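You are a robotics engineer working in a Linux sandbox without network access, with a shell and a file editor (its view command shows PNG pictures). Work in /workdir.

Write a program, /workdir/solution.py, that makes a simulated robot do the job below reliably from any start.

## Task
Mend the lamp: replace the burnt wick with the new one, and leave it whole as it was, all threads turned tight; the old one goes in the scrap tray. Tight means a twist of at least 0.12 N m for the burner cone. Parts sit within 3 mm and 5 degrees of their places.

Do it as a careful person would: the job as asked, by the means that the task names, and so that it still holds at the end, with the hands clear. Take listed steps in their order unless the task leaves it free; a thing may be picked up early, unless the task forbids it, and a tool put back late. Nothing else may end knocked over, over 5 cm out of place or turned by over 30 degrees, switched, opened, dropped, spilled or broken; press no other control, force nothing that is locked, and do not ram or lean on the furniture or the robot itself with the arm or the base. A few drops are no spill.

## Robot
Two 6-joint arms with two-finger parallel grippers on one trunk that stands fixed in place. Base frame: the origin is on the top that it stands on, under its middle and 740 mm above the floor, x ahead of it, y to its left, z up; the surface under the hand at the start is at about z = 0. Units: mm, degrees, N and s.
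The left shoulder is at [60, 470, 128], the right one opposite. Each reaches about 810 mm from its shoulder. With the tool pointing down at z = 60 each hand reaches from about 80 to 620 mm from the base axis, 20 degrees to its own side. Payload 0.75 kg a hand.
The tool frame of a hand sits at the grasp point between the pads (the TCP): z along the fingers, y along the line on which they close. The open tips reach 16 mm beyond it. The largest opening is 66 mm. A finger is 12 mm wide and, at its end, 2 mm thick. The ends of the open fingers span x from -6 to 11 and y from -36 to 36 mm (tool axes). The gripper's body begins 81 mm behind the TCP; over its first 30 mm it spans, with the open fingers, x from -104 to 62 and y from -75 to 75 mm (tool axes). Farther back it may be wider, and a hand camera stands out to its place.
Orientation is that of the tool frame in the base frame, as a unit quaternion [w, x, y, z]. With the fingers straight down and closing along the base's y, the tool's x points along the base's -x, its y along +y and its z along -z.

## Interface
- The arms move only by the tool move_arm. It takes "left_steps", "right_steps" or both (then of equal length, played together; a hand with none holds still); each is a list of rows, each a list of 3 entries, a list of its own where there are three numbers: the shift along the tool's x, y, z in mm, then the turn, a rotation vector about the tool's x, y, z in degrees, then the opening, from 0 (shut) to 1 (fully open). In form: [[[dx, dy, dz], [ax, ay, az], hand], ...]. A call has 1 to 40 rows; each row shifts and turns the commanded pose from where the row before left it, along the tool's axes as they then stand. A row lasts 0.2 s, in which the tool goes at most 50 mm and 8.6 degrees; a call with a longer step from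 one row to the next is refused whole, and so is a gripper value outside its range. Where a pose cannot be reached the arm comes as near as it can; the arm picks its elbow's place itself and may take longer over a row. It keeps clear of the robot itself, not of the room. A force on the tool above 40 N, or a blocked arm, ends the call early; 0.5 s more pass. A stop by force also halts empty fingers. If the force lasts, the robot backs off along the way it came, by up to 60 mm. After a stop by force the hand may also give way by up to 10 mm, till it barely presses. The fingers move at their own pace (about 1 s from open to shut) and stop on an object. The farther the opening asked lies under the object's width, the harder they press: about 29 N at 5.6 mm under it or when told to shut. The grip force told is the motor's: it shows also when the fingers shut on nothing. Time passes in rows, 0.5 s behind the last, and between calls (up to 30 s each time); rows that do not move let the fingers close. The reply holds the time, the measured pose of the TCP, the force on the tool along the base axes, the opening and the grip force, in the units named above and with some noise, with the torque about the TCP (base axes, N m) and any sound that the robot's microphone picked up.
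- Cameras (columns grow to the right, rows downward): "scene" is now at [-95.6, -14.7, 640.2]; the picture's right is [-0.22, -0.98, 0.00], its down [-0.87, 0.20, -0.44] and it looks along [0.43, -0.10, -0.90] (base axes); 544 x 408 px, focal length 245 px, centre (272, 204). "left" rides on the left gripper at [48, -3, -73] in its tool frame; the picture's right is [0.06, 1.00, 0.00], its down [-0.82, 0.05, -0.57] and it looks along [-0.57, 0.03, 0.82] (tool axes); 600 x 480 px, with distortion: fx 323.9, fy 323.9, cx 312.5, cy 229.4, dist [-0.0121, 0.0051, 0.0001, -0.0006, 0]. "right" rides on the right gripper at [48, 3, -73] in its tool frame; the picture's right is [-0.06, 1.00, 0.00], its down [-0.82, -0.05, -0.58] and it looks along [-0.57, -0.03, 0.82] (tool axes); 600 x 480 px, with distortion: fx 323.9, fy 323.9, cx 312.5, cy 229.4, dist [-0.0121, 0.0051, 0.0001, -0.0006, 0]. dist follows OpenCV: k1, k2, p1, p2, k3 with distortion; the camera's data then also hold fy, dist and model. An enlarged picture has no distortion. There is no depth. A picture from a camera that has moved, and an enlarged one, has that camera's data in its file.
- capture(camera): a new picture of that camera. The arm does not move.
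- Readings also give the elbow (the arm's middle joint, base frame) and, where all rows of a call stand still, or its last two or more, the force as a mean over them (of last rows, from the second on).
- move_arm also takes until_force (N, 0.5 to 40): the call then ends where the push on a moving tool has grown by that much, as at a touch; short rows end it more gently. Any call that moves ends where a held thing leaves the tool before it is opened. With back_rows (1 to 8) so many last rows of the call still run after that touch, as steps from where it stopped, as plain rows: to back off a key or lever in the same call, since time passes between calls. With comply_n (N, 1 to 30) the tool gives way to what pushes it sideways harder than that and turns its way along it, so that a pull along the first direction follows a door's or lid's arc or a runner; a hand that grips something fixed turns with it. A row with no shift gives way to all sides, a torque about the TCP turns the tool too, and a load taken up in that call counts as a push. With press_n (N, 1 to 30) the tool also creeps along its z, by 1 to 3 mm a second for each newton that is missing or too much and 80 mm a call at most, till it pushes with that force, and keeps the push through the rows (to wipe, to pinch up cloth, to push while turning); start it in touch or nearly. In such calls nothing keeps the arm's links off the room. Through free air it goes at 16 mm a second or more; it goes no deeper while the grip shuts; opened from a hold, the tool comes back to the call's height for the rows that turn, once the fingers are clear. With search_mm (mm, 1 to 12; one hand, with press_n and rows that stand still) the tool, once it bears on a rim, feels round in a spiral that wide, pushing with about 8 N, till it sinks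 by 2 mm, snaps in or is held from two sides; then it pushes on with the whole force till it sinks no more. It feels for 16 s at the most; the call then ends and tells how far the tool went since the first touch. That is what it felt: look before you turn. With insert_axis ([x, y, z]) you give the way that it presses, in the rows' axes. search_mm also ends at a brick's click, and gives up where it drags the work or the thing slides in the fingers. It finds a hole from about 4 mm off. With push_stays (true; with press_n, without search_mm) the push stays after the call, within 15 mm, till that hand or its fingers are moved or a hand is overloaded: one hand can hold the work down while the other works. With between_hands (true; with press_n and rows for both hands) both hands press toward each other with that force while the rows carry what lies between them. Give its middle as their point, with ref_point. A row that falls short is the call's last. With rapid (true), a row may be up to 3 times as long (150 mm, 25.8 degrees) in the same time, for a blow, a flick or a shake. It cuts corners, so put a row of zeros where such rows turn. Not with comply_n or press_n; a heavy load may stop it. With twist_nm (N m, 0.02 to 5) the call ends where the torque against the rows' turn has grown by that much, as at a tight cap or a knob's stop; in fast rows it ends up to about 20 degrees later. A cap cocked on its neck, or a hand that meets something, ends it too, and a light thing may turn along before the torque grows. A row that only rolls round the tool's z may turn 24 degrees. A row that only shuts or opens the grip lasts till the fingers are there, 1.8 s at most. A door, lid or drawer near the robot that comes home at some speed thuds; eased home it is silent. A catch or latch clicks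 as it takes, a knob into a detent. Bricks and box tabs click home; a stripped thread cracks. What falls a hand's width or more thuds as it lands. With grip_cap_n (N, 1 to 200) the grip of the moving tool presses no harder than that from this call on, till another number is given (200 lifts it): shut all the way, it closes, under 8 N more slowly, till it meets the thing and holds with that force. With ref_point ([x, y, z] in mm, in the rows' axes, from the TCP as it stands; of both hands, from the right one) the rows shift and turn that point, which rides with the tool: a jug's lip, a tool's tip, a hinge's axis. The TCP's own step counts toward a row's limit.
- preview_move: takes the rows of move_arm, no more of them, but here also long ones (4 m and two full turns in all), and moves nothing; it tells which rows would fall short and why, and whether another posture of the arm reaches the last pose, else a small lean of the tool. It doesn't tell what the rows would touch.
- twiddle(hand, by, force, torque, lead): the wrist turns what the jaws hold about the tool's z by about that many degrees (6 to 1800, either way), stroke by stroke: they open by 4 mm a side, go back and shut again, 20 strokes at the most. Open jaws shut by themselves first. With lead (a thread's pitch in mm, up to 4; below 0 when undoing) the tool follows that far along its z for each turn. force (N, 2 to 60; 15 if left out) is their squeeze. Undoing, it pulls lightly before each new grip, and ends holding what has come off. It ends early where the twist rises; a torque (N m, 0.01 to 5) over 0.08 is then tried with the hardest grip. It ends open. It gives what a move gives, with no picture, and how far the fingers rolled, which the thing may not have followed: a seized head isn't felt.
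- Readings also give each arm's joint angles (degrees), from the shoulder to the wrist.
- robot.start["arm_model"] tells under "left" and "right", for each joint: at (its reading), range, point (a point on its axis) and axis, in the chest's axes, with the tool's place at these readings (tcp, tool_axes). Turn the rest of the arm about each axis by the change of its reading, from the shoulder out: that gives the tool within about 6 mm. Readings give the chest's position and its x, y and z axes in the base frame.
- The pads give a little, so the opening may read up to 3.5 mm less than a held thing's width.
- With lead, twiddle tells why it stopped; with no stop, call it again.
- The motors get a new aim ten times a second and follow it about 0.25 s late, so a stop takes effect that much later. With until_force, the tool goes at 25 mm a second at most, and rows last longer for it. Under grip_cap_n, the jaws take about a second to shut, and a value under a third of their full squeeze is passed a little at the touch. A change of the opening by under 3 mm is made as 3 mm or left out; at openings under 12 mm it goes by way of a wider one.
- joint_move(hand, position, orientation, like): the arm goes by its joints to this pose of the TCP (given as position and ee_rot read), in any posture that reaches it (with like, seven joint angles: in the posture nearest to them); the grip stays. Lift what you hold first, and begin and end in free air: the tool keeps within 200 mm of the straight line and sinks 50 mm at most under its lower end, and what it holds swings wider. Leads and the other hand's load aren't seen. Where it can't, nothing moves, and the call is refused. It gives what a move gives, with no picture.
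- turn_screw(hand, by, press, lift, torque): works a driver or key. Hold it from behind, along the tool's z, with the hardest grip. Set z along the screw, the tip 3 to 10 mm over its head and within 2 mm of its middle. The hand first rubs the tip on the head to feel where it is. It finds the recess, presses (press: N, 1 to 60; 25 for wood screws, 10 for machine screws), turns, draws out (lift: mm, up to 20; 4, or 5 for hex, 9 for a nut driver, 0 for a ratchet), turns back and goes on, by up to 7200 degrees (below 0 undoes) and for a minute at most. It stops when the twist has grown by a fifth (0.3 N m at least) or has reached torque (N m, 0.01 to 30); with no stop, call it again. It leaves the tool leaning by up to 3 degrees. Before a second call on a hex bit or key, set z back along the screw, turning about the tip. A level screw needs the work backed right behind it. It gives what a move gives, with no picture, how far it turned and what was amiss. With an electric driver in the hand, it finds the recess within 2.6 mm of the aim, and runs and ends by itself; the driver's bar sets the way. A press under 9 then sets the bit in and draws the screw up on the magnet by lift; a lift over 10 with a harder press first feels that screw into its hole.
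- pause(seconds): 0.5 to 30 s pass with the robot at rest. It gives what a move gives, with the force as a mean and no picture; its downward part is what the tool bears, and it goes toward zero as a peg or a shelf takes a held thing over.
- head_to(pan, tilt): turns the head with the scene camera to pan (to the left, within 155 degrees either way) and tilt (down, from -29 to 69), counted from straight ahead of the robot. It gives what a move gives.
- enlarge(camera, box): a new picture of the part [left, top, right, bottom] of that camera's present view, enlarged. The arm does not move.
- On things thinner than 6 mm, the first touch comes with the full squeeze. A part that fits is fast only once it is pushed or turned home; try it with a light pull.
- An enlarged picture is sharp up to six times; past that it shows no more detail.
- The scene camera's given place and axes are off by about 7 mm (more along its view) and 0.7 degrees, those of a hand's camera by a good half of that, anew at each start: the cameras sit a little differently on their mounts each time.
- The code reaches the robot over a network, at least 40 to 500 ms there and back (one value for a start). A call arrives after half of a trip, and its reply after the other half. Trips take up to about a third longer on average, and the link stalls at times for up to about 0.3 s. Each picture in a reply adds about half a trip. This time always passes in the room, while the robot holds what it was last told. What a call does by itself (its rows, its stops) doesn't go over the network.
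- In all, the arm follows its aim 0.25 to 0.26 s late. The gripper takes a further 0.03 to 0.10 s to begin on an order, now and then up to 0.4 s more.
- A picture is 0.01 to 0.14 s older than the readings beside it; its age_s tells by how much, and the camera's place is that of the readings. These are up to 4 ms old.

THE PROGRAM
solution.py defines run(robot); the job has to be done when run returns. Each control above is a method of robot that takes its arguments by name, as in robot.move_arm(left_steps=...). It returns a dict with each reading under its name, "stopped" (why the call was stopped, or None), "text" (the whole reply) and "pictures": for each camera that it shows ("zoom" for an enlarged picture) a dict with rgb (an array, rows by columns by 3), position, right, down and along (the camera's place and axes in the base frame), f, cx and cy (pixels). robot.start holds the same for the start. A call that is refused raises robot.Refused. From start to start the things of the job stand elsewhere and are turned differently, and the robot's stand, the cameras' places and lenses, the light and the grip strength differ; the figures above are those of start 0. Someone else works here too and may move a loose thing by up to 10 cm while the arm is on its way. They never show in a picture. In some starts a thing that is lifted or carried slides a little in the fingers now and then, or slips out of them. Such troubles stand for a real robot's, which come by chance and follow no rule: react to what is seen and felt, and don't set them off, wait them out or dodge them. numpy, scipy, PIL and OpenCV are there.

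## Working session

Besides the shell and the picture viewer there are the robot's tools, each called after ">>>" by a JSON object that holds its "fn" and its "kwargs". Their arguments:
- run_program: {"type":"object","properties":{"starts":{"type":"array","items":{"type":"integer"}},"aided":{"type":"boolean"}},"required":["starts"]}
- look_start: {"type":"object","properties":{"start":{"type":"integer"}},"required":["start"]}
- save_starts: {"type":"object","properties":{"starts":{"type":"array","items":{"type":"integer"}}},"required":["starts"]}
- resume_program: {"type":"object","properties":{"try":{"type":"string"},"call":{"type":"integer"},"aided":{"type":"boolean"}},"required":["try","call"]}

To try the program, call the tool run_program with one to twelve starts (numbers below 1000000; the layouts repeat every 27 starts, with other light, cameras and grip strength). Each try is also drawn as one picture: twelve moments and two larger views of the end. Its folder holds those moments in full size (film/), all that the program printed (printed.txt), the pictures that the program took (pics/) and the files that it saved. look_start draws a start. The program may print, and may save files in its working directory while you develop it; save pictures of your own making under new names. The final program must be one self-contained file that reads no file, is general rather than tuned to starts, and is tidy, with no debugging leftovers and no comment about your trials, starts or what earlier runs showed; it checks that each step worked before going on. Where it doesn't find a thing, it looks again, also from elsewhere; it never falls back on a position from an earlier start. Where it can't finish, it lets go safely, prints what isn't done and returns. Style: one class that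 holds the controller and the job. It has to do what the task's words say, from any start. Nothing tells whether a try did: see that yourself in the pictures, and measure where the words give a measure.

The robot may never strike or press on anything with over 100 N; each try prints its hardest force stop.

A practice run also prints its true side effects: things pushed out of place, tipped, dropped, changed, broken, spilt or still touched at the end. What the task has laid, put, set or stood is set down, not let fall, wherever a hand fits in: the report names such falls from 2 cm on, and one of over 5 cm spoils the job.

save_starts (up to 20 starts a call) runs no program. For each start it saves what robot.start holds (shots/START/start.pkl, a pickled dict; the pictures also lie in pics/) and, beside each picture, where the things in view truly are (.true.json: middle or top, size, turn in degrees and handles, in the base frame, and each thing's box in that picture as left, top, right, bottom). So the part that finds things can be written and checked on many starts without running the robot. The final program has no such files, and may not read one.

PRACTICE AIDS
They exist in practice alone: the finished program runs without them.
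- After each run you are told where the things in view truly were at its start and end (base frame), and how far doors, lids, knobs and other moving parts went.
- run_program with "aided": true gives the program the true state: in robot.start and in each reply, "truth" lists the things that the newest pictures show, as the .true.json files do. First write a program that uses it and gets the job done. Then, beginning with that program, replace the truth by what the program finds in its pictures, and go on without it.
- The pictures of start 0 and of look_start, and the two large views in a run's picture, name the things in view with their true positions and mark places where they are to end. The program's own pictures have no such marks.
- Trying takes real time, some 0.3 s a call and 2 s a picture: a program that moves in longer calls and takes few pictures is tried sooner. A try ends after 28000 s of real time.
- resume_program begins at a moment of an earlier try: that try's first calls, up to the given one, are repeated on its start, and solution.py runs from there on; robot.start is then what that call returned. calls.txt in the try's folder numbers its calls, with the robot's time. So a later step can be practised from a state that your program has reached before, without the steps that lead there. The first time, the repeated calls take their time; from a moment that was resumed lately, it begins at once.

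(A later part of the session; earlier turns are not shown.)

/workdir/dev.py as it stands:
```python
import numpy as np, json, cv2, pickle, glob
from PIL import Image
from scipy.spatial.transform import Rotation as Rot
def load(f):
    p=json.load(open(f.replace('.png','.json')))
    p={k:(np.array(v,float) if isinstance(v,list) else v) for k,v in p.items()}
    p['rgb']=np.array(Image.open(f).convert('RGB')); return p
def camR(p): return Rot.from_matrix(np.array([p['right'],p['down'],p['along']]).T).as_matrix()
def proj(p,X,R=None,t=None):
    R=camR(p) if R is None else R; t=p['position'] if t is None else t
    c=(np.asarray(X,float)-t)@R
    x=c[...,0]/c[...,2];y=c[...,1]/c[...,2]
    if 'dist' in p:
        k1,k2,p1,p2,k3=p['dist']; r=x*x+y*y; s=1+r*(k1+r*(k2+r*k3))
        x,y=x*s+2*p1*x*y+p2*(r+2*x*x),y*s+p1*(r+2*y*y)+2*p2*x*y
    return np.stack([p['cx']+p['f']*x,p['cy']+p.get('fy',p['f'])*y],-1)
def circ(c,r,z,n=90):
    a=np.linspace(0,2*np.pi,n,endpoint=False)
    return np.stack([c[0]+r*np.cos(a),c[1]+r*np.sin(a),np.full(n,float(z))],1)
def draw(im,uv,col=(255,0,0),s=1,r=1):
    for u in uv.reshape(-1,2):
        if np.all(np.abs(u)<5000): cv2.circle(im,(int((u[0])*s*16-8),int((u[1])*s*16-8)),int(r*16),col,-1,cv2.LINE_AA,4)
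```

```bash
cd /workdir; grep -E '^[0-9]+ go' runs/007_start0/printed.txt | cut -c1-125 | head -52 | tail -42
```

```text
16 go left cmd [183.6 202.5 295. ] err [-0.9 -1.5 -0.5] rot [ 0.4 -0.2 -0.1] F [2.3, -6.8, 7.0] w 66.0 0.0 None [] t 16.7
18 go left cmd [183.6 202.5 275. ] err [ 0.5 -2.7 -1.1] rot [ 0.9  0.1 -0.1] F [3.4, -8.9, 7.5] w 66.0 0.2 None [] t 17.7
19 go left cmd [183.6 202.5 295. ] err [-0.6 -0.7 -4. ] rot [ 0.7 -0.   0.1] F [-2.6, 4.1, -8.8] w 66.0 0.2 None [] t 19.5
21 go left cmd [183.6 202.5 295. ] err [ 0.3 -0.8 -1.7] rot [-0.2  0.   0.1] F [-0.5, 1.7, -3.4] w 66.0 0.1 None [] t 20.6
22 go left cmd [183.6 202.5 295. ] err [-0.  -0.  -3.4] rot [ 0.8 -0.1 -0.1] F [-1.2, 0.2, -4.0] w 66.0 0.2 None [] t 22.4
24 go left cmd [183.6 202.5 295. ] err [-0.1 -1.2 -1.1] rot [ 0.4 -0.4 -0. ] F [1.8, -5.3, 2.8] w 66.0 0.0 None [] t 23.8
25 go left cmd [183.6 202.5 295. ] err [ 0.7 -0.4 -3.2] rot [0.6 0.  0.1] F [1.1, -1.4, -1.5] w 66.0 0.1 None [] t 25.6
27 go left cmd [183.6 202.5 295. ] err [-0.4  1.6  0.8] rot [-0.3 -0.5  0.1] F [-3.9, 10.5, -9.7] w 66.0 0.0 None [] t 26.7
28 go left cmd [183.6 202.5 295. ] err [ 1.7 -3.7 -3.4] rot [0.9 0.2 0.1] F [6.0, -11.0, 8.3] w 66.0 0.1 None [] t 28.5
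30 go left cmd [183.6 202.5 295. ] err [ 1.2 -3.4 -3.2] rot [0.9 0.1 0.1] F [5.3, -8.8, 7.8] w 66.0 0.1 None [] t 29.7
31 go left cmd [183.6 202.5 295. ] err [-1.2  1.9 -0.7] rot [ 0.  -0.4  0.1] F [-4.4, 10.2, -8.8] w 66.0 0.1 None [] t 31.5
33 go left cmd [183.6 202.5 295. ] err [-1.6  1.6 -0.5] rot [-0.1 -0.5 -0.2] F [-0.6, 5.4, -5.4] w 66.0 0.1 None [] t 32.6
34 go left cmd [183.6 202.5 295. ] err [-1.6  1.4 -0.2] rot [-0.1 -0.5  0.2] F [-3.0, 5.6, -5.1] w 66.0 0.0 None [] t 34.4
36 go left cmd [183.6 202.5 295. ] err [-1.5  1.3 -0.4] rot [-0.1 -0.5  0.5] F [-3.2, 5.8, -7.3] w 66.0 0.1 None [] t 35.6
37 go left cmd [183.6 202.5 295. ] err [-1.5  1.1 -0.1] rot [-0.1 -0.5 -0.2] F [-2.3, 7.1, -7.6] w 66.0 0.0 None [] t 37.4
39 go left cmd [239.8 183.6 316.1] err [-2.9  2.2  0.2] rot [-0.  -0.3 -0.5] F [-7.3, 9.9, -11.2] w 66.0 0.0 None [] t 39.1
41 go left cmd [198.4 140.9 326.2] err [-0.4  0.7  0.3] rot [-0.1 -0.5  0.2] F [-4.6, 12.0, -10.9] w 66.0 0.0 None [] t 41.5
43 go left cmd [228.4 119.5 314.9] err [-1.2 -1.6  1.5] rot [ 0.1 -0.3  0.1] F [-10.5, 15.6, -13.7] w 66.0 0.0 None [] t 43.0
45 go left cmd [ 71.  217.5 324.1] err [-0.2 -3.6 -3.4] rot [ 0.6 -0.4  0.3] F [1.1, -8.5, 5.3] w 66.0 0.1 None [] t 45.8
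47 go left cmd [294.7 104.8 311.2] err [-24.4  11.3   1.3] rot [-1.9 -3.  -3.3] F [-11.2, 17.2, -15.4] w 66.0 0.1 None [] t 4
49 go left cmd [144.4 117.4 328.1] err [-22.8  16.1 -13.8] rot [-0.8 -2.6 -2.8] F [2.9, -14.5, 10.4] w 66.0 0.0 None [] t 51.
51 go left cmd [224.3 245.3 311. ] err [-12.6  10.5  -9.8] rot [-1.6 -2.4 -3.1] F [6.3, -9.9, 5.6] w 66.0 0.0 None [] t 53.4
53 go left cmd [227.4 161.2 316.6] err [-20.8  14.1  -7. ] rot [-1.1 -2.3 -3. ] F [-2.0, 5.4, -7.1] w 66.0 0.0 None [] t 56.0
55 go left cmd [171.8 198.1 319.4] err [-16.3  13.6 -11.1] rot [-1.6 -2.8 -2.7] F [3.4, -10.3, 6.0] w 66.0 0.1 None [] t 60.5
57 go left cmd [159.4 116.9 299.5] err [-23.1  19.2  -6.2] rot [-1.8 -2.8 -3. ] F [-1.8, 12.2, -10.0] w 66.0 0.0 None [] t 62
59 go left cmd [191.5 156.1 329.6] err [-23.   14.1 -14.5] rot [-0.6 -2.4 -3. ] F [0.2, 1.0, -7.4] w 66.0 0.1 None [] t 64.2
61 go left cmd [192.7 255.8 303.9] err [-14.6  14.2 -11.5] rot [-1.4 -2.3 -3.3] F [4.1, -9.5, 7.4] w 66.0 0.1 None [] t 66.9
63 go left cmd [ 94.  210.7 318. ] err [-17.7  23.4 -13.8] rot [-2.1 -3.  -2.6] F [2.4, 9.1, -8.6] w 66.0 0.0 None [] t 70.1
65 go left cmd [242.4 228.5 298.4] err [-17.9  15.6  -5.3] rot [-1.7 -2.6 -3.5] F [-7.2, 7.6, -7.7] w 66.0 0.1 None [] t 74.6
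67 go left cmd [234.5  77.5 329.2] err [-24.8  18.6  -0.7] rot [-1.9 -2.7 -2.8] F [-3.5, 12.0, -8.8] w 66.0 0.0 None [] t 77.
69 go left cmd [114.3 249.1 299.2] err [-15.2  17.8 -15.2] rot [-1.9 -3.  -3. ] F [2.1, -10.4, 5.1] w 66.0 0.0 None [] t 79.9
71 go left cmd [163.9 204.5 297.2] err [-17.7  15.8 -12.2] rot [-1.1 -2.6 -3. ] F [2.3, -6.2, 2.8] w 66.0 0.1 None [] t 82.9
73 go left cmd [178.8 224.1 298.3] err [-16.6  14.8 -10. ] rot [-1.3 -2.8 -3. ] F [1.9, -7.7, 7.4] w 66.0 0.1 None [] t 84.6
75 go left cmd [209.9 225.6 299.6] err [-18.3  17.   -7.8] rot [-2.1 -2.9 -3.5] F [-5.7, 6.8, -10.3] w 66.0 0.1 None [] t 86.
77 go left cmd [182.7 245.8 295.7] err [-14.5  14.6  -8.9] rot [-2.3 -3.  -3.3] F [2.8, -6.0, 4.5] w 66.0 0.1 None [] t 88.5
79 go left cmd [170.9 120.5 320.7] err [-21.8  20.1  -6. ] rot [-2.  -2.6 -3. ] F [-2.8, 12.8, -10.7] w 66.0 0.0 None [] t 90
81 go left cmd [220.  167.8 315. ] err [-18.4  12.4  -7.5] rot [-1.3 -2.3 -2.9] F [5.1, -9.3, 8.3] w 66.0 0.1 None [] t 94.2
83 go left cmd [254.2 214.9 319.5] err [-18.3  10.9 -10. ] rot [-1.5 -2.3 -3.3] F [2.7, -5.5, -1.3] w 66.0 0.1 None [] t 95.9
85 go left cmd [255.9 228.  315.3] err [-18.3  15.6  -4.8] rot [-2.  -2.8 -3.1] F [-2.7, 8.0, -9.4] w 66.0 0.1 None [] t 99.3
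87 go left cmd [217.2 130.4 328.5] err [-22.7  17.6  -3.1] rot [-1.9 -3.1 -2.6] F [-3.9, 11.5, -11.6] w 66.0 0.0 None [] t 10
89 go left cmd [118.8 113.7 305.6] err [-22.8  21.6  -6.9] rot [-2.3 -3.3 -2.9] F [0.7, -2.4, 6.8] w 66.0 0.0 None [] t 103.8
91 go left cmd [194.2 145.8 299.7] err [-21.7  13.8 -11.8] rot [-0.9 -2.9 -2.7] F [4.2, -11.6, 8.9] w 66.0 0.2 None [] t 106.
```

```bash
cd /workdir; python3 - <<'E'
import pickle
L=pickle.load(open('runs/007_start0/log.pkl','rb'))
for n in (43,47,49): print(n,L[n]['text'][:700],'\n',L[n]['cmd']['left'][0]); print([k for k in L[n]])
E
```

```text
43 clock: 43.0
left_position: [227.2, 117.9, 316.4]
left_ee_rot: [-0.146, 0.113, 0.983, 0.018]
left_contact_force: [-10.5, 15.6, -13.7]
left_mean force: [-8.57, 13.92, -12.5]
left_ft_torque: [-0.27, -0.25, 0.12]
left_grip_width: 66.0
left_grasp_force: 0.0
left_joint angles: [58.6, 18.4, 0.0, 49.4, 14.3, 123.6, 52.1]
left_elbow: [139.0, 341.0, 393.9]
right_position: [300.2, -469.7, 326.4]
right_ee_rot: [-0.005, -0.002, 1.0, 0.0]
right_contact_force: [-1.2, 0.3, -0.2]
right_mean force: [-0.07, -0.34, 0.29]
right_ft_torque: [0.02, -0.06, 0.02]
right_grip_width: 66.0
right_grasp_force: 0.0
right_joint angles: [0.1, -19.2, 0.0, 90.7, 0.0, 109.1, -0.1]
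right_elbow: [17.8, -469.8, 431.0]
left joints a 
 [228.39092418 119.47655938 314.88155964]
['stopped', 'text', 'clock', 'left_position', 'left_ee_rot', 'left_contact_force', 'left_mean force', 'left_ft_torque', 'left_grip_width', 'left_grasp_force', 'left_joint angles', 'left_elbow', 'right_position', 'right_ee_rot', 'right_contact_force', 'right_mean force', 'right_ft_torque', 'right_grip_width', 'right_grasp_force', 'right_joint angles', 'right_elbow', "left joints allow a turn about the tool's z of", 'chest position', 'chest axes', 'head pan, tilt', 'truth', 'pictures', 'tag', 'cmd', 'n']
47 clock: 48.3
left_position: [270.3, 116.1, 312.5]
left_ee_rot: [-0.1, 0.232, 0.967, 0.02]
left_contact_force: [-11.2, 17.2, -15.4]
left_ft_torque: [-0.26, -0.25, 0.04]
left_grip_width: 66.0
left_grasp_force: 0.1
left_joint angles: [56.3, 23.6, 0.0, 41.0, 7.5, 125.2, 33.1]
left_elbow: [156.8, 325.0, 378.9]
left hand out of reach, approached as far as the arm can: row 9 (row 9: joint 5 at its end (1 is at the shoulder); short by 26.0 mm and 4.0 degrees)
right_position: [300.2, -469.7, 326.4]
right_ee_rot: [-0.005, -0.002, 1.0, 0.0]
right_contact_force: [0.6, -0.2, 0.0]
right_ft_torque: [0.01, 0.01, 0.02]
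right_grip_width: 66.0
right_grasp_force: 0.2
right_joint angles: [0.1, -19.2, 0.0, 90.7, 0 
 [294.7072482  104.83376407 311.15177768]
['stopped', 'text', 'clock', 'left_position', 'left_ee_rot', 'left_contact_force', 'left_ft_torque', 'left_grip_width', 'left_grasp_force', 'left_joint angles', 'left_elbow', 'left hand out of reach, approached as far as the arm can', 'right_position', 'right_ee_rot', 'right_contact_force', 'right_ft_torque', 'right_grip_width', 'right_grasp_force', 'right_joint angles', 'right_elbow', "left joints allow a turn about the tool's z of", 'chest position', 'chest axes', 'head pan, tilt', 'truth', 'pictures', 'tag', 'cmd', 'n']
49 clock: 51.1
left_position: [121.6, 133.5, 314.3]
left_ee_rot: [-0.001, 0.62, 0.784, 0.027]
left_contact_force: [2.9, -14.5, 10.4]
left_mean force: [2.68, -14.32, 9.91]
left_ft_torque: [0.29, 0.13, -0.03]
left_grip_width: 66.0
left_grasp_force: 0.0
left_joint angles: [80.9, 0.5, 0.0, 72.8, -2.3, 108.9, 3.5]
left_elbow: [70.1, 408.9, 427.0]
right_position: [300.2, -469.7, 326.4]
right_ee_rot: [-0.005, -0.002, 1.0, 0.0]
right_contact_force: [-0.1, -0.1, 0.2]
right_mean force: [-0.08, -0.22, -0.18]
right_ft_torque: [0.02, -0.04, 0.0]
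right_grip_width: 66.0
right_grasp_force: 0.1
right_joint angles: [0.1, -19.2, 0.0, 90.7, 0.0, 109.1, -0.1]
right_elbow: [17.8, -469.8, 431.0]
left joints allow a t 
 [144.38561558 117.43842858 328.0634121 ]
['stopped', 'text', 'clock', 'left_position', 'left_ee_rot', 'left_contact_force', 'left_mean force', 'left_ft_torque', 'left_grip_width', 'left_grasp_force', 'left_joint angles', 'left_elbow', 'right_position', 'right_ee_rot', 'right_contact_force', 'right_mean force', 'right_ft_torque', 'right_grip_width', 'right_grasp_force', 'right_joint angles', 'right_elbow', "left joints allow a turn about the tool's z of", 'chest position', 'chest axes', 'head pan, tilt', 'truth', 'pictures', 'tag', 'cmd', 'n']
```

```bash
cd /workdir; cat > kin.py <<'E'
import numpy as np
from scipy.spatial.transform import Rotation as Rot
J=[0,1,3,4,5,6]
def rodr(a,t):
    K=np.array([[0,-a[2],a[1]],[a[2],0,-a[0]],[-a[1],a[0],0]])
    return np.eye(3)+np.sin(t)*K+(1-np.cos(t))*K@K
class Arm:
    def __init__(s,m,chest=np.array([0,0,128.])):
        s.q0=np.array(m['at'])[J]; s.pt=np.array(m['point'])[J]+chest; ax=np.array(m['axis'])[J]; s.ax=ax/np.linalg.norm(ax,axis=1)[:,None]
        s.tcp=np.array(m['tcp'])+chest; s.R0=Rot.from_matrix(np.array(m['tool_axes']).T).as_matrix(); s.rng=np.array(m['range'])[J]
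    def fk(s,q,full=False):
        R=np.eye(3);t=np.zeros(3);P=[];A=[]
        for i in range(6):
            P.append(R@s.pt[i]+t);A.append(R@s.ax[i])
            Ri=rodr(s.ax[i],np.radians(q[i]-s.q0[i])); t=t+R@(s.pt[i]-Ri@s.pt[i]); R=R@Ri
        p=R@s.tcp+t;R=R@s.R0
        if full: return p,R,np.array(P),np.array(A)
        return p,R
    def jac(s,q):
        p,R,P,A=s.fk(q,True); return np.vstack([np.cross(A,p-P).T,A.T])
    def ik(s,p,R,q):
        q=np.array(q,float)
        for _ in range(30):
            pc,Rc=s.fk(q); e=np.r_[p-pc,Rot.from_matrix(R@Rc.T).as_rotvec()]
            if np.abs(e[:3]).max()<1e-3 and np.abs(e[3:]).max()<1e-5:break
            q+=np.clip(np.degrees(np.linalg.solve(s.jac(q),e)),-20,20)
        return q
def qR(q): return Rot.from_quat([q[1],q[2],q[3],q[0]]).as_matrix()
E
python3 - <<'E'
import pickle,numpy as np
from kin import *
np.set_printoptions(precision=2,suppress=True,linewidth=170)
for st in (0,27):
    L=pickle.load(open(f'runs/007_start{st}/log.pkl','rb'))
    for h in('right','left'):
        a=Arm(L[0]['arm_model'][h])
        p,R,P,A=a.fk(np.zeros(6),True);print(h,p,R.ravel());print(np.hstack([P,A])) if st==0 else 0
    prev=None
    E=[]
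    for d in L:
        if 'left_position' not in d: continue
        q=np.array(d['left_joint angles'])[J]; p=np.array(d['left_position']);R=qR(d['left_ee_rot'])
        pf,Rf=a.fk(q); E.append(np.r_[pf-p,np.degrees(Rot.from_matrix(Rf@R.T).as_rotvec())])
        if d['tag']=='go' and d['n']<47 and st==0:
            qc=a.ik(*d['cmd']['left'],q); 
            print(d['n'],'dq',q-prev,'cmd-read',qc-q, 'tau',a.jac(q).T@np.r_[np.array(d['left_contact_force'])/1000,d['left_ft_torque']])
        prev=q
    print(np.mean(E,0),np.std(E,0))
E
```

```text
right [ 119.29 -469.96  927.7 ] [ 1. -0. -0.  0.  1. -0.  0.  0.  1.]
[[  60.   -470.     80.      0.      0.      1.  ]
 [  60.   -470.    128.     -0.      1.      0.  ]
 [ 119.53 -470.04  428.02   -0.      1.      0.  ]
 [ 119.49 -470.05  628.03   -0.     -0.      1.  ]
 [ 119.46 -469.96  727.99   -0.      1.      0.  ]
 [ 119.44 -470.01  832.69   -0.     -0.      1.  ]]
left [119.35 470.04 927.78] [ 1.  0. -0. -0.  1. -0.  0.  0.  1.]
[[ 60.   470.    80.     0.     0.    -1.  ]
 [ 60.   470.   128.     0.     1.     0.  ]
 [119.5  469.98 428.03   0.     1.    -0.  ]
 [119.48 469.97 628.05  -0.    -0.    -1.  ]
 [119.48 470.04 728.07   0.     1.     0.  ]
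 [119.42 469.97 832.78  -0.     0.    -1.  ]]
1 dq [ 28.8   0.8   1.6  -0.1  -2.7 -35.9] cmd-read [ 0.2   0.64 -0.74  0.2  -0.06 -0.13] tau [-0.17  0.57  3.64 -0.24  2.34  0.06]
3 dq [ 0.5  3.4 -3.5  0.   0.   0.1] cmd-read [-0.3   1.02 -1.16  0.2   0.08 -0.24] tau [-0.27  1.02  3.92 -0.26  2.14 -0.01]
4 dq [ 0.2 -1.8  2.5 -0.1 -0.1  0.2] cmd-read [-0.5  -0.96  0.26  0.3   0.04 -0.43] tau [-0.03 -0.36 -3.9   0.02 -2.57 -0.02]
6 dq [ 0.  -3.7  3.3  0.   0.1  0. ] cmd-read [-0.5  -0.98  0.57  0.3   0.05 -0.43] tau [ 0.06 -0.37 -3.89  0.1  -2.62 -0.01]
7 dq [-0.1  2.3 -2.6  0.   0.1 -0.1] cmd-read [-0.4   0.44 -0.44  0.3  -0.16 -0.33] tau [ 0.27  0.45  3.78  0.25  2.27 -0.02]
9 dq [-3.7  0.1 -0.1  0.   0.  -3.7] cmd-read [-0.58  0.47 -0.47  0.29 -0.16 -0.52] tau [ 0.18  0.96  3.85  0.19  2.04 -0.  ]
10 dq [ 3.5  0.  -0.1  0.   0.   3.5] cmd-read [-0.2   0.34 -0.24  0.3  -0.16 -0.13] tau [-0.28  0.36  3.07 -0.14  1.79 -0.05]
12 dq [ 3.9  0.2 -0.4  0.   0.   4. ] cmd-read [-0.22  0.27  0.03  0.3  -0.16 -0.25] tau [-0.2   0.8   3.75 -0.07  1.66 -0.03]
13 dq [-3.5  0.1 -0.1  0.   0.  -3.6] cmd-read [-0.6   0.04  0.26  0.3  -0.16 -0.53] tau [ 0.28 -1.06 -1.83  0.23 -0.29 -0.  ]
15 dq [ 0.   0.4 -3.8  0.   3.4  0. ] cmd-read [-0.6   0.56 -0.79  0.3   0.38 -0.53] tau [-0.23  0.78  3.84 -0.15  1.75 -0.05]
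16 dq [-0.1  0.   3.8  0.  -3.3  0. ] cmd-read [-0.5  -0.36  0.26  0.3  -0.26 -0.53] tau [ 0.18 -0.51 -2.68  0.15 -1.05  0.04]
18 dq [-0.2  0.   4.   0.  -3.6 -0.2] cmd-read [-0.3  -1.    0.78  0.3  -0.54 -0.33] tau [ 0.18 -0.52 -3.41  0.16 -1.56  0.01]
19 dq [ 0.   0.  -3.3  0.   3.2  0. ] cmd-read [-0.3  -0.36 -0.44  0.3   0.14 -0.33] tau [ 0.2   1.46  2.91  0.19  0.59 -0.01]
21 dq [ 5.4 -0.2  0.1 -8.3 -0.1  3.8] cmd-read [ 0.08  0.04 -0.3  -0.14  0.54 -0.12] tau [ 0.03  0.38  0.91  0.18  0.01 -0.06]
22 dq [-5.4  0.2 -0.2  8.1  0.3 -3.9] cmd-read [-0.3  -0.36 -0.34  0.5  -0.06 -0.23] tau [0.24 1.26 1.46 0.09 0.32 0.06]
24 dq [-5.6  0.1 -0.2  8.6  0.2 -3.9] cmd-read [-0.48 -0.26  0.1   0.64  0.04 -0.35] tau [ 0.13  0.07 -1.6   0.16 -1.12  0.04]
25 dq [ 5.4 -0.2  0.1 -8.3 -0.4  3.8] cmd-read [-0.1  -0.26 -0.24  0.2   0.14 -0.13] tau [-0.08  0.76  0.23 -0.02 -0.31 -0.04]
27 dq [ 0.1  4.8 -5.3 -0.2  8.3  0.1] cmd-read [-0.2   0.52 -0.37  0.4   0.29 -0.24] tau [-0.27  0.68  3.82 -0.24  1.65  0.03]
28 dq [-0.1 -3.8  4.4  0.2 -7.9 -0.1] cmd-read [-0.1  -1.26  0.66  0.2  -0.26 -0.13] tau [-0.19 -0.03 -3.79 -0.1  -2.07 -0.06]
30 dq [ 0.2 -5.8  6.  -0.2 -8.8  0.2] cmd-read [-0.3  -1.09  0.46  0.4  -0.22 -0.33] tau [-0.3  -0.36 -3.66 -0.15 -1.94 -0.03]
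31 dq [ 0.   4.  -4.6  0.   8.2  0. ] cmd-read [-0.3   0.54 -0.74  0.4   0.34 -0.33] tau [-0.11  0.4   3.82 -0.15  1.9   0.03]
33 dq [0.1 0.  0.  0.  0.  8.4] cmd-read [-0.4   0.55 -0.74  0.41  0.34 -0.14] tau [-0.43  0.53  2.12 -0.2   0.84 -0.07]
34 dq [ 0.   0.  -0.1  0.   0.  -8.2] cmd-read [-0.4   0.54 -0.64  0.4   0.34 -0.53] tau [0.1  0.29 2.24 0.13 1.13 0.01]
36 dq [ 0.   0.  -0.1  0.   0.  -8.4] cmd-read [-0.4   0.54 -0.54  0.39  0.34 -0.73] tau [0.13 0.92 2.96 0.13 1.22 0.01]
37 dq [0.  0.1 0.  0.  0.  8. ] cmd-read [-0.4   0.44 -0.54  0.4   0.34 -0.13] tau [-0.26  0.8   3.08 -0.08  1.29  0.  ]
39 dq [ -7.5  11.2 -16.5   0.3   8.4   5.1] cmd-read [-0.38  0.76 -0.91  0.4   0.33  0.08] tau [ 0.37  1.06  4.1   0.21  1.95 -0.05]
41 dq [ 7.2  4.9 -8.2  3.7  2.9 50. ] cmd-read [-0.21  0.27 -0.21  0.51  0.19 -0.2 ] tau [-0.19  1.3   4.17 -0.37  2.44  0.05]
43 dq [ -6.7  13.8 -15.8  10.7  10.9  -3.1] cmd-read [-0.41 -0.33  0.85  0.16 -0.4  -0.5 ] tau [ 0.97  1.41  4.34 -0.21  2.76  0.06]
45 dq [ 36.8 -42.6  47.8 -24.4 -27.2 -12.9] cmd-read [-0.29 -0.91 -0.01  0.42  0.17 -0.33] tau [-0.2   0.35 -2.5  -0.37 -1.75  0.01]
[ 0.05 -0.02  0.03  0.   -0.    0.01] [0.23 0.17 0.26 0.07 0.05 0.06]
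right [ 119.51 -470.03  927.79] [ 1. -0. -0.  0.  1.  0.  0. -0.  1.]
left [119.51 470.06 927.72] [ 1.  0. -0. -0.  1. -0.  0.  0.  1.]
[-0.02  0.09  0.07 -0.   -0.   -0.  ] [0.23 0.18 0.24 0.06 0.05 0.06]
```

```bash
cd /workdir; cat > ba.py <<'E'
import sys
from dev import *
from kin import *
import scipy.sparse as sp, scipy.sparse.linalg as spl
def und(p,uv):
    K=np.array([[p['f'],0,p['cx']],[0,p.get('fy',p['f']),p['cy']],[0,0,1]])
    return cv2.undistortPoints((uv+.5).reshape(-1,1,2).astype(np.float64),K,p.get('dist',np.zeros(5))).reshape(-1,2)
def skew(v):
    S=np.zeros(v.shape[:-1]+(3,3));S[...,0,1]=-v[...,2];S[...,0,2]=v[...,1];S[...,1,0]=v[...,2];S[...,1,2]=-v[...,0];S[...,2,0]=-v[...,1];S[...,2,1]=v[...,0];return S
def run(dirn,h='left'):
    fs=sorted(glob.glob(f'{dirn}/pics/*_{h}.png')); P=[load(f) for f in fs]
    G=[cv2.cvtColor(p['rgb'],cv2.COLOR_RGB2GRAY) for p in P]
    mask=cv2.erode((np.percentile(np.array(G),80,axis=0)>60).astype(np.uint8)*255,np.ones((9,9)))
    sift=cv2.SIFT_create(1500,contrastThreshold=0.012,enable_precise_upscale=True)
    F=[]
    for p,g in zip(P,G):
        k,d=sift.detectAndCompute(cv2.GaussianBlur(g,(0,0),.6),mask); F.append((und(p,np.array([x.pt for x in k])),np.sqrt(d/d.sum(1,keepdims=True))))
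    Rs=np.array([camR(p) for p in P]);ts=np.array([p['position'] for p in P])
    par={}
    def find(a):
        while par.setdefault(a,a)!=a: par[a]=par[par[a]];a=par[a]
        return a
    for i in range(len(P)):
        for j in range(i):
            if Rs[i][:,2]@Rs[j][:,2]<.75: continue
            S=F[i][1]@F[j][1].T; b=S.argmax(1); s2=np.partition(S,-2,1)[:,-2:]
            ok=(2-2*s2[:,1]<.55*(2-2*s2[:,0]))&(S.argmax(0)[b]==np.arange(len(b)))
            a=np.where(ok)[0];b=b[ok]
            if len(a)<20: continue
            E,m=cv2.findEssentialMat(F[i][0][a],F[j][0][b],np.eye(3),cv2.RANSAC,.999,1/324)
            if m is None or m.sum()<18:continue
            for x,y in zip(a[m[:,0]>0],b[m[:,0]>0]): par[find((i,x))]=find((j,y))
    tr={}
    for k in list(par): tr.setdefault(find(k),[]).append(k)
    X=[];ob=[]
    for t in tr.values():
        if len(t)<3 or len({i for i,_ in t})<len(t):continue
        A=np.zeros((3,3));b=np.zeros(3)
        for i,k in t:
            d=Rs[i]@np.r_[F[i][0][k],1];d/=np.linalg.norm(d);M=np.eye(3)-np.outer(d,d);A+=M;b+=M@ts[i]
        if np.linalg.eigvalsh(A)[0]/len(t)<.002:continue
        x=np.linalg.solve(A,b)
        c=np.array([(x-ts[i])@Rs[i] for i,k in t])
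        if c[:,2].min()<60 or np.abs(c[:,:2]/c[:,2:]-np.array([F[i][0][k] for i,k in t])).max()>.06:continue
        for i,k in t: ob.append((i,len(X),*F[i][0][k]))
        X.append(x)
    X=np.array(X);ob=np.array(ob);ci=ob[:,0].astype(int);pi=ob[:,1].astype(int);n=len(P)
    R0=Rs.copy();t0=ts.copy()
    for it in range(30):
        c=np.einsum('nji,nj->ni',Rs[ci],X[pi]-ts[ci]); r=(c[:,:2]/c[:,2:]-ob[:,2:])*324
        sc=max(.5,8*.7**it); w=1/np.sqrt(1+(r**2).sum(1)/sc**2)
        D=np.zeros((len(c),2,3));D[:,0,0]=D[:,1,1]=324/c[:,2];D[:,:,2]=-324*c[:,:2]/c[:,2:]**2
        DX=D@Rs[ci].transpose(0,2,1); Jc=np.concatenate([-DX,DX@skew(X[pi]-ts[ci])],2)
        rows=np.arange(2*len(c)).reshape(-1,2,1)
        Jm=sp.coo_matrix(((Jc*w[:,None,None]).ravel(),(np.broadcast_to(rows,Jc.shape).ravel(),np.broadcast_to(ci[:,None,None]*6+np.arange(6),Jc.shape).ravel())),shape=(2*len(c),6*n+X.size))+sp.coo_matrix(((DX*w[:,None,None]).ravel(),(np.broadcast_to(rows,DX.shape).ravel(),np.broadcast_to(6*n+pi[:,None,None]*3+np.arange(3),DX.shape).ravel())),shape=(2*len(c),6*n+X.size))
        pw=np.r_[np.tile([1/60]*3+[1/.6]*3,n),np.full(X.size,1e-3)]**2
        pr=np.r_[np.hstack([ts-t0,Rot.from_matrix(Rs@R0.transpose(0,2,1)).as_rotvec()]).ravel(),np.zeros(X.size)]
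        H=(Jm.T@Jm+sp.diags(pw)).tocsc(); g=Jm.T@(r*w[:,None]).ravel()+pw*pr
        Hc=H[:6*n,:6*n].toarray();B=H[:6*n,6*n:];Hp=H[6*n:,6*n:].tobsr((3,3));Hi=sp.bsr_matrix((np.linalg.inv(Hp.data),Hp.indices,Hp.indptr))
        dc=-np.linalg.solve(Hc-(B@Hi@B.T).toarray(),g[:6*n]-B@(Hi@g[6*n:])); dp=-Hi@(g[6*n:]+B.T@dc)
        dc=dc.reshape(-1,6);ts=ts+dc[:,:3];Rs=Rot.from_rotvec(dc[:,3:]).as_matrix()@Rs;X+=dp.reshape(-1,3)
    cnt=np.bincount(ci[(r**2).sum(1)<1],minlength=n)
    print(len(X),len(ob),'med res',np.median(np.linalg.norm(r,axis=1)),cnt)
    pickle.dump(dict(fs=fs,Rs=Rs,ts=ts,X=X,cnt=cnt,R0=R0,t0=t0,nobs=np.bincount(pi)),open(f'{dirn}/ba_{h}.pkl','wb'))
if __name__=='__main__': run(*sys.argv[1:])
E
(python3 ba.py runs/007_start0 & python3 ba.py runs/007_start27; wait)
```

```text
517 3258 med res 0.3369469895545672 [103  55  59  69  77  69  71  69  73  62  58  76  73  66  39  28   0  26
  17  61  96  60  37  41  45  88  36  39  20  53  58  28  96  40  19  35
  21  92  33  56  53  45  10  33  73   0   9  16  25  68   7   0   0   0
   0   0   5]
639 4105 med res 0.35271269680231143 [107  82  71  87  95  84  94  94  84  81  73 102  95  98  46  45  24  39
  15  76 107  85  39  52  49 115  38  64  43  51  72  30  96  36  32  36
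  25 108  42  64  50  48   8  42 107  20  11  40  27  66  16   3   0   0
   0   0   7]
```

```bash
cd /workdir; cat > an1.py <<'E'
from dev import *
from kin import *
import sys
np.set_printoptions(precision=2,suppress=True,linewidth=170)
for st in (0,27):
    d=f'runs/007_start{st}'; B=pickle.load(open(d+'/ba_left.pkl','rb')); L=pickle.load(open(d+'/log.pkl','rb'))
    a=Arm(L[0]['arm_model']['left'])
    ns=[int(f.split('/')[-1][:3]) for f in B['fs']]
    for i in range(14):
        n=ns[i]; m=n if n==0 else n-1
        q=np.array(L[m]['left_joint angles'])[J]; qp=np.array(L[max(0,m-1)]['left_joint angles'])[J]
        p,R=a.fk(q)
        dR=B['Rs'][i]@B['R0'][i].T
        dp=B['ts'][i]+dR@(p-B['t0'][i])-p
        e=np.r_[dp,Rot.from_matrix(dR).as_rotvec()]
        print(n,'dq',q-qp,'err',dp,np.degrees(e[3:]),'as q',np.degrees(np.linalg.solve(a.jac(q),e)))
E
python3 an1.py
```

```text
0 dq [0. 0. 0. 0. 0. 0.] err [ 4.64  7.86 -0.41] [ 0.31 -0.43  1.03] as q [-1.48 -0.29  0.37 -0.53 -0.24 -0.58]
2 dq [ 28.8   0.8   1.6  -0.1  -2.7 -35.9] err [ 2.07 -2.14  1.16] [-0.1  -0.03  1.06] as q [-0.2   0.5  -0.73  0.02  0.12  0.86]Traceback (most recent call last):
  File "/workdir/an1.py", line 11, in <module>
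    q=np.array(L[m]['left_joint angles'])[J]; qp=np.array(L[max(0,m-1)]['left_joint angles'])[J]
               ~~~~^^^^^^^^^^^^^^^^^^^^^
KeyError: 'left_joint angles'
```

```bash
cd /workdir; sed -i "s/qp=np.array(L\[max(0,m-1)\]\['left_joint angles'\])\[J\]/qp=np.array([x for x in L[:max(1,m)] if 'left_joint angles' in x][-1]['left_joint angles'])[J]/" an1.py; python3 an1.py
```

```text
0 dq [0. 0. 0. 0. 0. 0.] err [ 4.64  7.86 -0.41] [ 0.31 -0.43  1.03] as q [-1.48 -0.29  0.37 -0.53 -0.24 -0.58]
2 dq [ 28.8   0.8   1.6  -0.1  -2.7 -35.9] err [ 2.07 -2.14  1.16] [-0.1  -0.03  1.06] as q [-0.2   0.5  -0.73  0.02  0.12  0.86]Traceback (most recent call last):
  File "/workdir/an1.py", line 11, in <module>
    q=np.array(L[m]['left_joint angles'])[J]; qp=np.array([x for x in L[:max(1,m)] if 'left_joint angles' in x][-1]['left_joint angles'])[J]
               ~~~~^^^^^^^^^^^^^^^^^^^^^
KeyError: 'left_joint angles'
```

```bash
cd /workdir; python3 - <<'E'
import pickle
L=pickle.load(open('runs/007_start0/log.pkl','rb'))
for d in L[:8]: print(d['n'],d['tag'],list(d['pictures']),len(d))
E
ls runs/007_start0/pics/*left.png | head -5 ; head -8 runs/007_start0/calls.txt
```

```text
0 start ['scene', 'right', 'left'] 28
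1 go [] 30
2 capture ['left'] 8
3 go [] 28
4 go [] 30
5 capture ['left'] 8
6 go [] 28
7 go [] 30
runs/007_start0/pics/000_left.png
runs/007_start0/pics/002_left.png
runs/007_start0/pics/006_left.png
runs/007_start0/pics/009_left.png
runs/007_start0/pics/013_left.png
1 3.0 s move_arm
2 3.1 s capture
3 3.9 s move_arm
4 5.7 s move_arm
5 5.8 s capture
6 6.6 s move_arm
7 8.4 s move_arm
8 8.5 s capture
```

```bash
cd /workdir; sed -i "s/ns=\[int(f.split('\/')\[-1\]\[:3\]) for f in B\['fs'\]\]/ns=[x['n'] for x in L if 'left' in x['pictures']]/" an1.py; python3 an1.py
```

```text
0 dq [0. 0. 0. 0. 0. 0.] err [ 4.64  7.86 -0.41] [ 0.31 -0.43  1.03] as q [-1.48 -0.29  0.37 -0.53 -0.24 -0.58]
2 dq [ 28.8   0.8   1.6  -0.1  -2.7 -35.9] err [ 2.07 -2.14  1.16] [-0.1  -0.03  1.06] as q [-0.2   0.5  -0.73  0.02  0.12  0.86]
5 dq [ 0.2 -1.8  2.5 -0.1 -0.1  0.2] err [ 1.72 -1.6   0.69] [-0.18 -0.03  1.02] as q [-0.21  0.32 -0.47  0.06 -0.02  0.82]
8 dq [-0.1  2.3 -2.6  0.   0.1 -0.1] err [ 2.03 -1.64  0.91] [-0.16  0.01  1.07] as q [-0.28  0.38 -0.56  0.08  0.03  0.81]
11 dq [ 3.5  0.  -0.1  0.   0.   3.5] err [ 1.87 -1.66  0.83] [-0.15 -0.02  1.06] as q [-0.23  0.37 -0.53  0.05  0.02  0.84]
14 dq [-3.5  0.1 -0.1  0.   0.  -3.6] err [ 1.78 -1.61  1.11] [-0.18 -0.01  1.05] as q [-0.23  0.35 -0.57  0.07  0.06  0.83]
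17 dq [-0.1  0.   3.8  0.  -3.3  0. ] err [ 1.71 -2.13  0.84] [-0.13 -0.07  1.08] as q [-0.13  0.43 -0.6   0.    0.02  0.94]
20 dq [ 0.   0.  -3.3  0.   3.2  0. ] err [ 1.83 -1.87  0.77] [-0.15 -0.02  1.07] as q [-0.21  0.4  -0.56  0.05  0.02  0.87]
23 dq [-5.4  0.2 -0.2  8.1  0.3 -3.9] err [ 1.93 -1.84  0.79] [-0.14 -0.04  1.03] as q [-0.22  0.4  -0.56  0.04  0.02  0.82]
26 dq [ 5.4 -0.2  0.1 -8.3 -0.4  3.8] err [ 2.03 -1.85  0.86] [-0.13 -0.    1.06] as q [-0.25  0.43 -0.61  0.06  0.06  0.83]
29 dq [-0.1 -3.8  4.4  0.2 -7.9 -0.1] err [ 1.73 -1.69  0.67] [-0.13 -0.08  1.01] as q [-0.16  0.35 -0.49 -0.   -0.01  0.85]
32 dq [ 0.   4.  -4.6  0.   8.2  0. ] err [ 1.79 -2.07  1.11] [-0.11 -0.01  1.09] as q [-0.18  0.47 -0.68  0.04  0.12  0.92]
35 dq [ 0.   0.  -0.1  0.   0.  -8.2] err [ 1.79 -1.83  1.18] [-0.15  0.    1.06] as q [-0.21  0.41 -0.64  0.06  0.1   0.86]
38 dq [0.  0.1 0.  0.  0.  8. ] err [ 1.71 -1.61  1.21] [-0.19 -0.03  1.05] as q [-0.21  0.34 -0.57  0.05  0.06  0.85]
0 dq [0. 0. 0. 0. 0. 0.] err [5.01 3.85 1.11] [-0.06 -1.64 -0.45] as q [-0.51 -0.52  0.34 -0.98 -1.16 -1.19]
2 dq [ 28.6  -3.8   6.7  -0.5  -2.8 -36.3] err [ 0.8  -1.67  1.25] [-0.75 -0.39 -0.  ] as q [ 0.02 -0.16 -0.09 -0.05 -0.59  0.02]
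5 dq [-0.1 -2.   2.7  0.   0.  -0.1] err [ 0.84 -1.51  1.23] [-0.75 -0.36 -0.01] as q [-0.01 -0.18 -0.06 -0.02 -0.59 -0.03]
8 dq [ 0.1  2.2 -2.7  0.   0.   0.1] err [ 1.12 -1.83  1.87] [-0.71 -0.33  0.03] as q [-0.05 -0.04 -0.33 -0.01 -0.42 -0.01]
11 dq [3.6 0.  0.  0.  0.  3.6] err [ 1.1  -1.7   1.81] [-0.72 -0.32  0.01] as q [-0.06 -0.07 -0.28  0.   -0.44 -0.05]
14 dq [-3.6  0.2 -0.2  0.   0.  -3.6] err [ 1.14 -1.88  1.52] [-0.73 -0.34  0.01] as q [-0.05 -0.06 -0.24 -0.01 -0.51 -0.03]
17 dq [ 0.   0.   4.   0.  -3.5  0. ] err [ 0.94 -1.58  1.36] [-0.77 -0.37  0.01] as q [-0.03 -0.16 -0.11 -0.02 -0.58 -0.02]
20 dq [ 0.   0.  -3.4  0.   3.2  0. ] err [ 1.01 -1.62  1.73] [-0.72 -0.34 -0.01] as q [-0.04 -0.1  -0.24 -0.01 -0.46 -0.05]
23 dq [-5.4  0.1 -0.2  8.1  0.1 -3.9] err [ 1.14 -1.68  1.42] [-0.73 -0.35  0.02] as q [-0.05 -0.1  -0.18 -0.02 -0.53 -0.03]
26 dq [ 5.4 -0.2  0.1 -8.1 -0.2  3.9] err [ 1.   -1.44  1.57] [-0.73 -0.38 -0.  ] as q [-0.03 -0.16 -0.15 -0.04 -0.52 -0.04]
29 dq [-0.1 -3.7  4.2  0.2 -7.5  0. ] err [ 0.93 -1.48  0.98] [-0.76 -0.43  0.02] as q [ 0.01 -0.21  0.01 -0.08 -0.67  0.01]
32 dq [ 0.   4.  -4.7 -0.2  8.   0. ] err [ 1.13 -1.63  1.54] [-0.75 -0.35 -0.  ] as q [-0.06 -0.11 -0.18 -0.01 -0.53 -0.06]
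35 dq [ 0.   0.  -0.1  0.1  0.1 -8.1] err [ 1.06 -1.69  1.49] [-0.73 -0.36 -0.01] as q [-0.03 -0.1  -0.19 -0.03 -0.52 -0.05]
38 dq [-0.2  0.   0.   0.1 -0.1  8.3] err [ 1.19 -1.68  1.54] [-0.72 -0.34  0.01] as q [-0.07 -0.08 -0.22 -0.01 -0.5  -0.06]
```

```bash
cd /workdir; cat > an2.py <<'E'
from dev import *
from kin import *
from scipy.optimize import least_squares
np.set_printoptions(precision=2,suppress=True,linewidth=170)
for st in (0,27):
    d=f'runs/007_start{st}'; B=pickle.load(open(d+'/ba_left.pkl','rb')); L=pickle.load(open(d+'/log.pkl','rb'))
    a=Arm(L[0]['arm_model']['left'])
    ns=[x['n'] for x in L if 'left' in x['pictures']]
    fr=[]
    for i,n in enumerate(ns):
        if B['cnt'][i]<20 or 1<i<13: continue
        m=max(0,n-1); q=np.array(L[m]['left_joint angles'])[J]
        p=np.array(L[m]['left_position']);R=qR(L[m]['left_ee_rot'])
        Rc=R.T@B['R0'][i];tc=R.T@(B['t0'][i]-p)
        if i==0: Rc0,tc0=Rc,tc; print(tc,Rc.T)
        q=a.ik(B['t0'][i]-B['R0'][i]@Rc0.T@tc0,B['R0'][i]@Rc0.T,q)
        fr.append((i,q))
    X=B['X'][B['nobs']>=5]; X=X[np.abs(X[:,2])<45]
    def lev(q):
        p,R,P,A=a.fk(q,True)
        out=[]
        for c,k in (((P[1]+P[2])/2,2),((P[2]+P[4])/2,4),(p-R[:,2]*110,6)):
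            t=np.einsum('ij,ij->i',np.cross(c-P,[0,0,-1.]),A)/300; t[k:]=0; out.append(t)
        return out[0]*.8+out[1]*1.2+out[2]*1
    for mode in('none','off','off+sag'):
        def res(x,show=False):
            S=Rot.from_rotvec(np.radians(x[:3])).as_matrix(); out=[]
            for i,q in fr:
                qt=q+(x[7:13] if mode!='none' else 0)+(x[19:25]*lev(q) if mode=='off+sag' else 0)
                p,R=a.fk(qt); t=p+R@(tc0+x[13:16]);Rk=R@Rot.from_rotvec(np.radians(x[16:19])).as_matrix()@Rc0
                out.append(np.r_[(S@B['ts'][i]*(1+x[6]/100)+x[3:6]-t),np.degrees(Rot.from_matrix(S@B['Rs'][i]@Rk.T).as_rotvec())*5])
            out=np.array(out)
            z=(X@S.T*(1+x[6]/100)+x[3:6])[:,2]
            if show: print(' rms',np.sqrt((out**2).mean(0))/[1,1,1,5,5,5],'table',np.percentile(z,[10,25,50,75,90])); return
            return np.r_[out.ravel(),z*.3,x[7:13]/3,x[13:16]/4,x[16:19]/.5,x[19:25]/3]
        o=least_squares(res,np.zeros(25),loss='soft_l1'); x=o.x
        print(st,mode,'sim',x[:7],'off',x[7:13],'cam',x[13:19],'sag',x[19:]);res(x,True)
E
python3 an2.py
```

```text
[ 47.48  -2.71 -72.63] [[ 0.06  1.    0.  ]
 [-0.82  0.05 -0.58]
 [-0.57  0.03  0.82]]
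0 none sim [-0.17 -0.62 -0.79  3.66 -1.37 -1.37 -0.28] off [ 0. -0.  0. -0. -0.  0.] cam [-5.61  1.87  0.85 -0.2  -0.69 -0.24] sag [0. 0. 0. 0. 0. 0.]
 rms [1.63 1.57 1.85 0.32 0.49 0.12] table [-14.44  -5.    -0.58  16.22  29.28]
0 off sim [ -0.95  -1.39  -0.62  10.97 -13.93  -4.32   0.83] off [-0.06  0.52 -0.63 -0.67 -1.72  0.19] cam [-3.96  1.84  0.56 -0.02  0.14 -0.02] sag [0. 0. 0. 0. 0. 0.]
 rms [1.49 1.46 1.5  0.23 0.25 0.14] table [-11.56  -6.09  -0.03  16.75  27.56]
0 off+sag sim [ -0.96  -1.39  -0.64  10.93 -13.65  -4.3    0.71] off [-0.03  0.67  0.55 -0.67 -1.73  0.2 ] cam [-3.81  1.84  0.89 -0.02  0.14 -0.02] sag [-0.   -0.09 -0.76  0.11  1.05  0.02]
 rms [1.5  1.44 1.47 0.23 0.26 0.14] table [-11.51  -6.07   0.    16.76  27.55]
[ 47.38  -2.96 -72.54] [[ 0.06  1.   -0.  ]
 [-0.82  0.05 -0.58]
 [-0.58  0.04  0.82]]
27 none sim [-0.78 -0.15  0.33  6.41 -5.35  0.52 -1.01] off [ 0. -0.  0.  0. -0.  0.] cam [-3.67  1.67  5.7   0.43 -1.52 -0.33] sag [0. 0. 0. 0. 0. 0.]
 rms [1.87 0.96 1.81 0.38 0.5  0.17] table [-10.08  -5.2   -0.73  11.76  20.5 ]
27 off sim [ -1.56  -0.72  -0.11   6.5  -16.33  -2.36   0.05] off [ 0.6   0.17 -0.46 -0.51 -1.76  0.34] cam [-2.52  1.78  6.2   0.5  -0.47 -0.03] sag [0. 0. 0. 0. 0. 0.]
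 rms [1.74 0.94 1.14 0.16 0.19 0.17] table [-8.76 -5.17  0.36  9.8  20.09]
27 off+sag sim [ -1.56  -0.73  -0.19   6.03 -15.94  -2.39  -0.06] off [ 0.69  0.23  0.31 -0.52 -1.72  0.35] cam [-2.47  1.8   6.72  0.49 -0.47 -0.03] sag [-0.   -0.03 -0.51 -0.1   1.38  0.02]
 rms [1.74 0.94 1.11 0.16 0.2  0.16] table [-8.75 -5.16  0.35  9.79 20.04]
```

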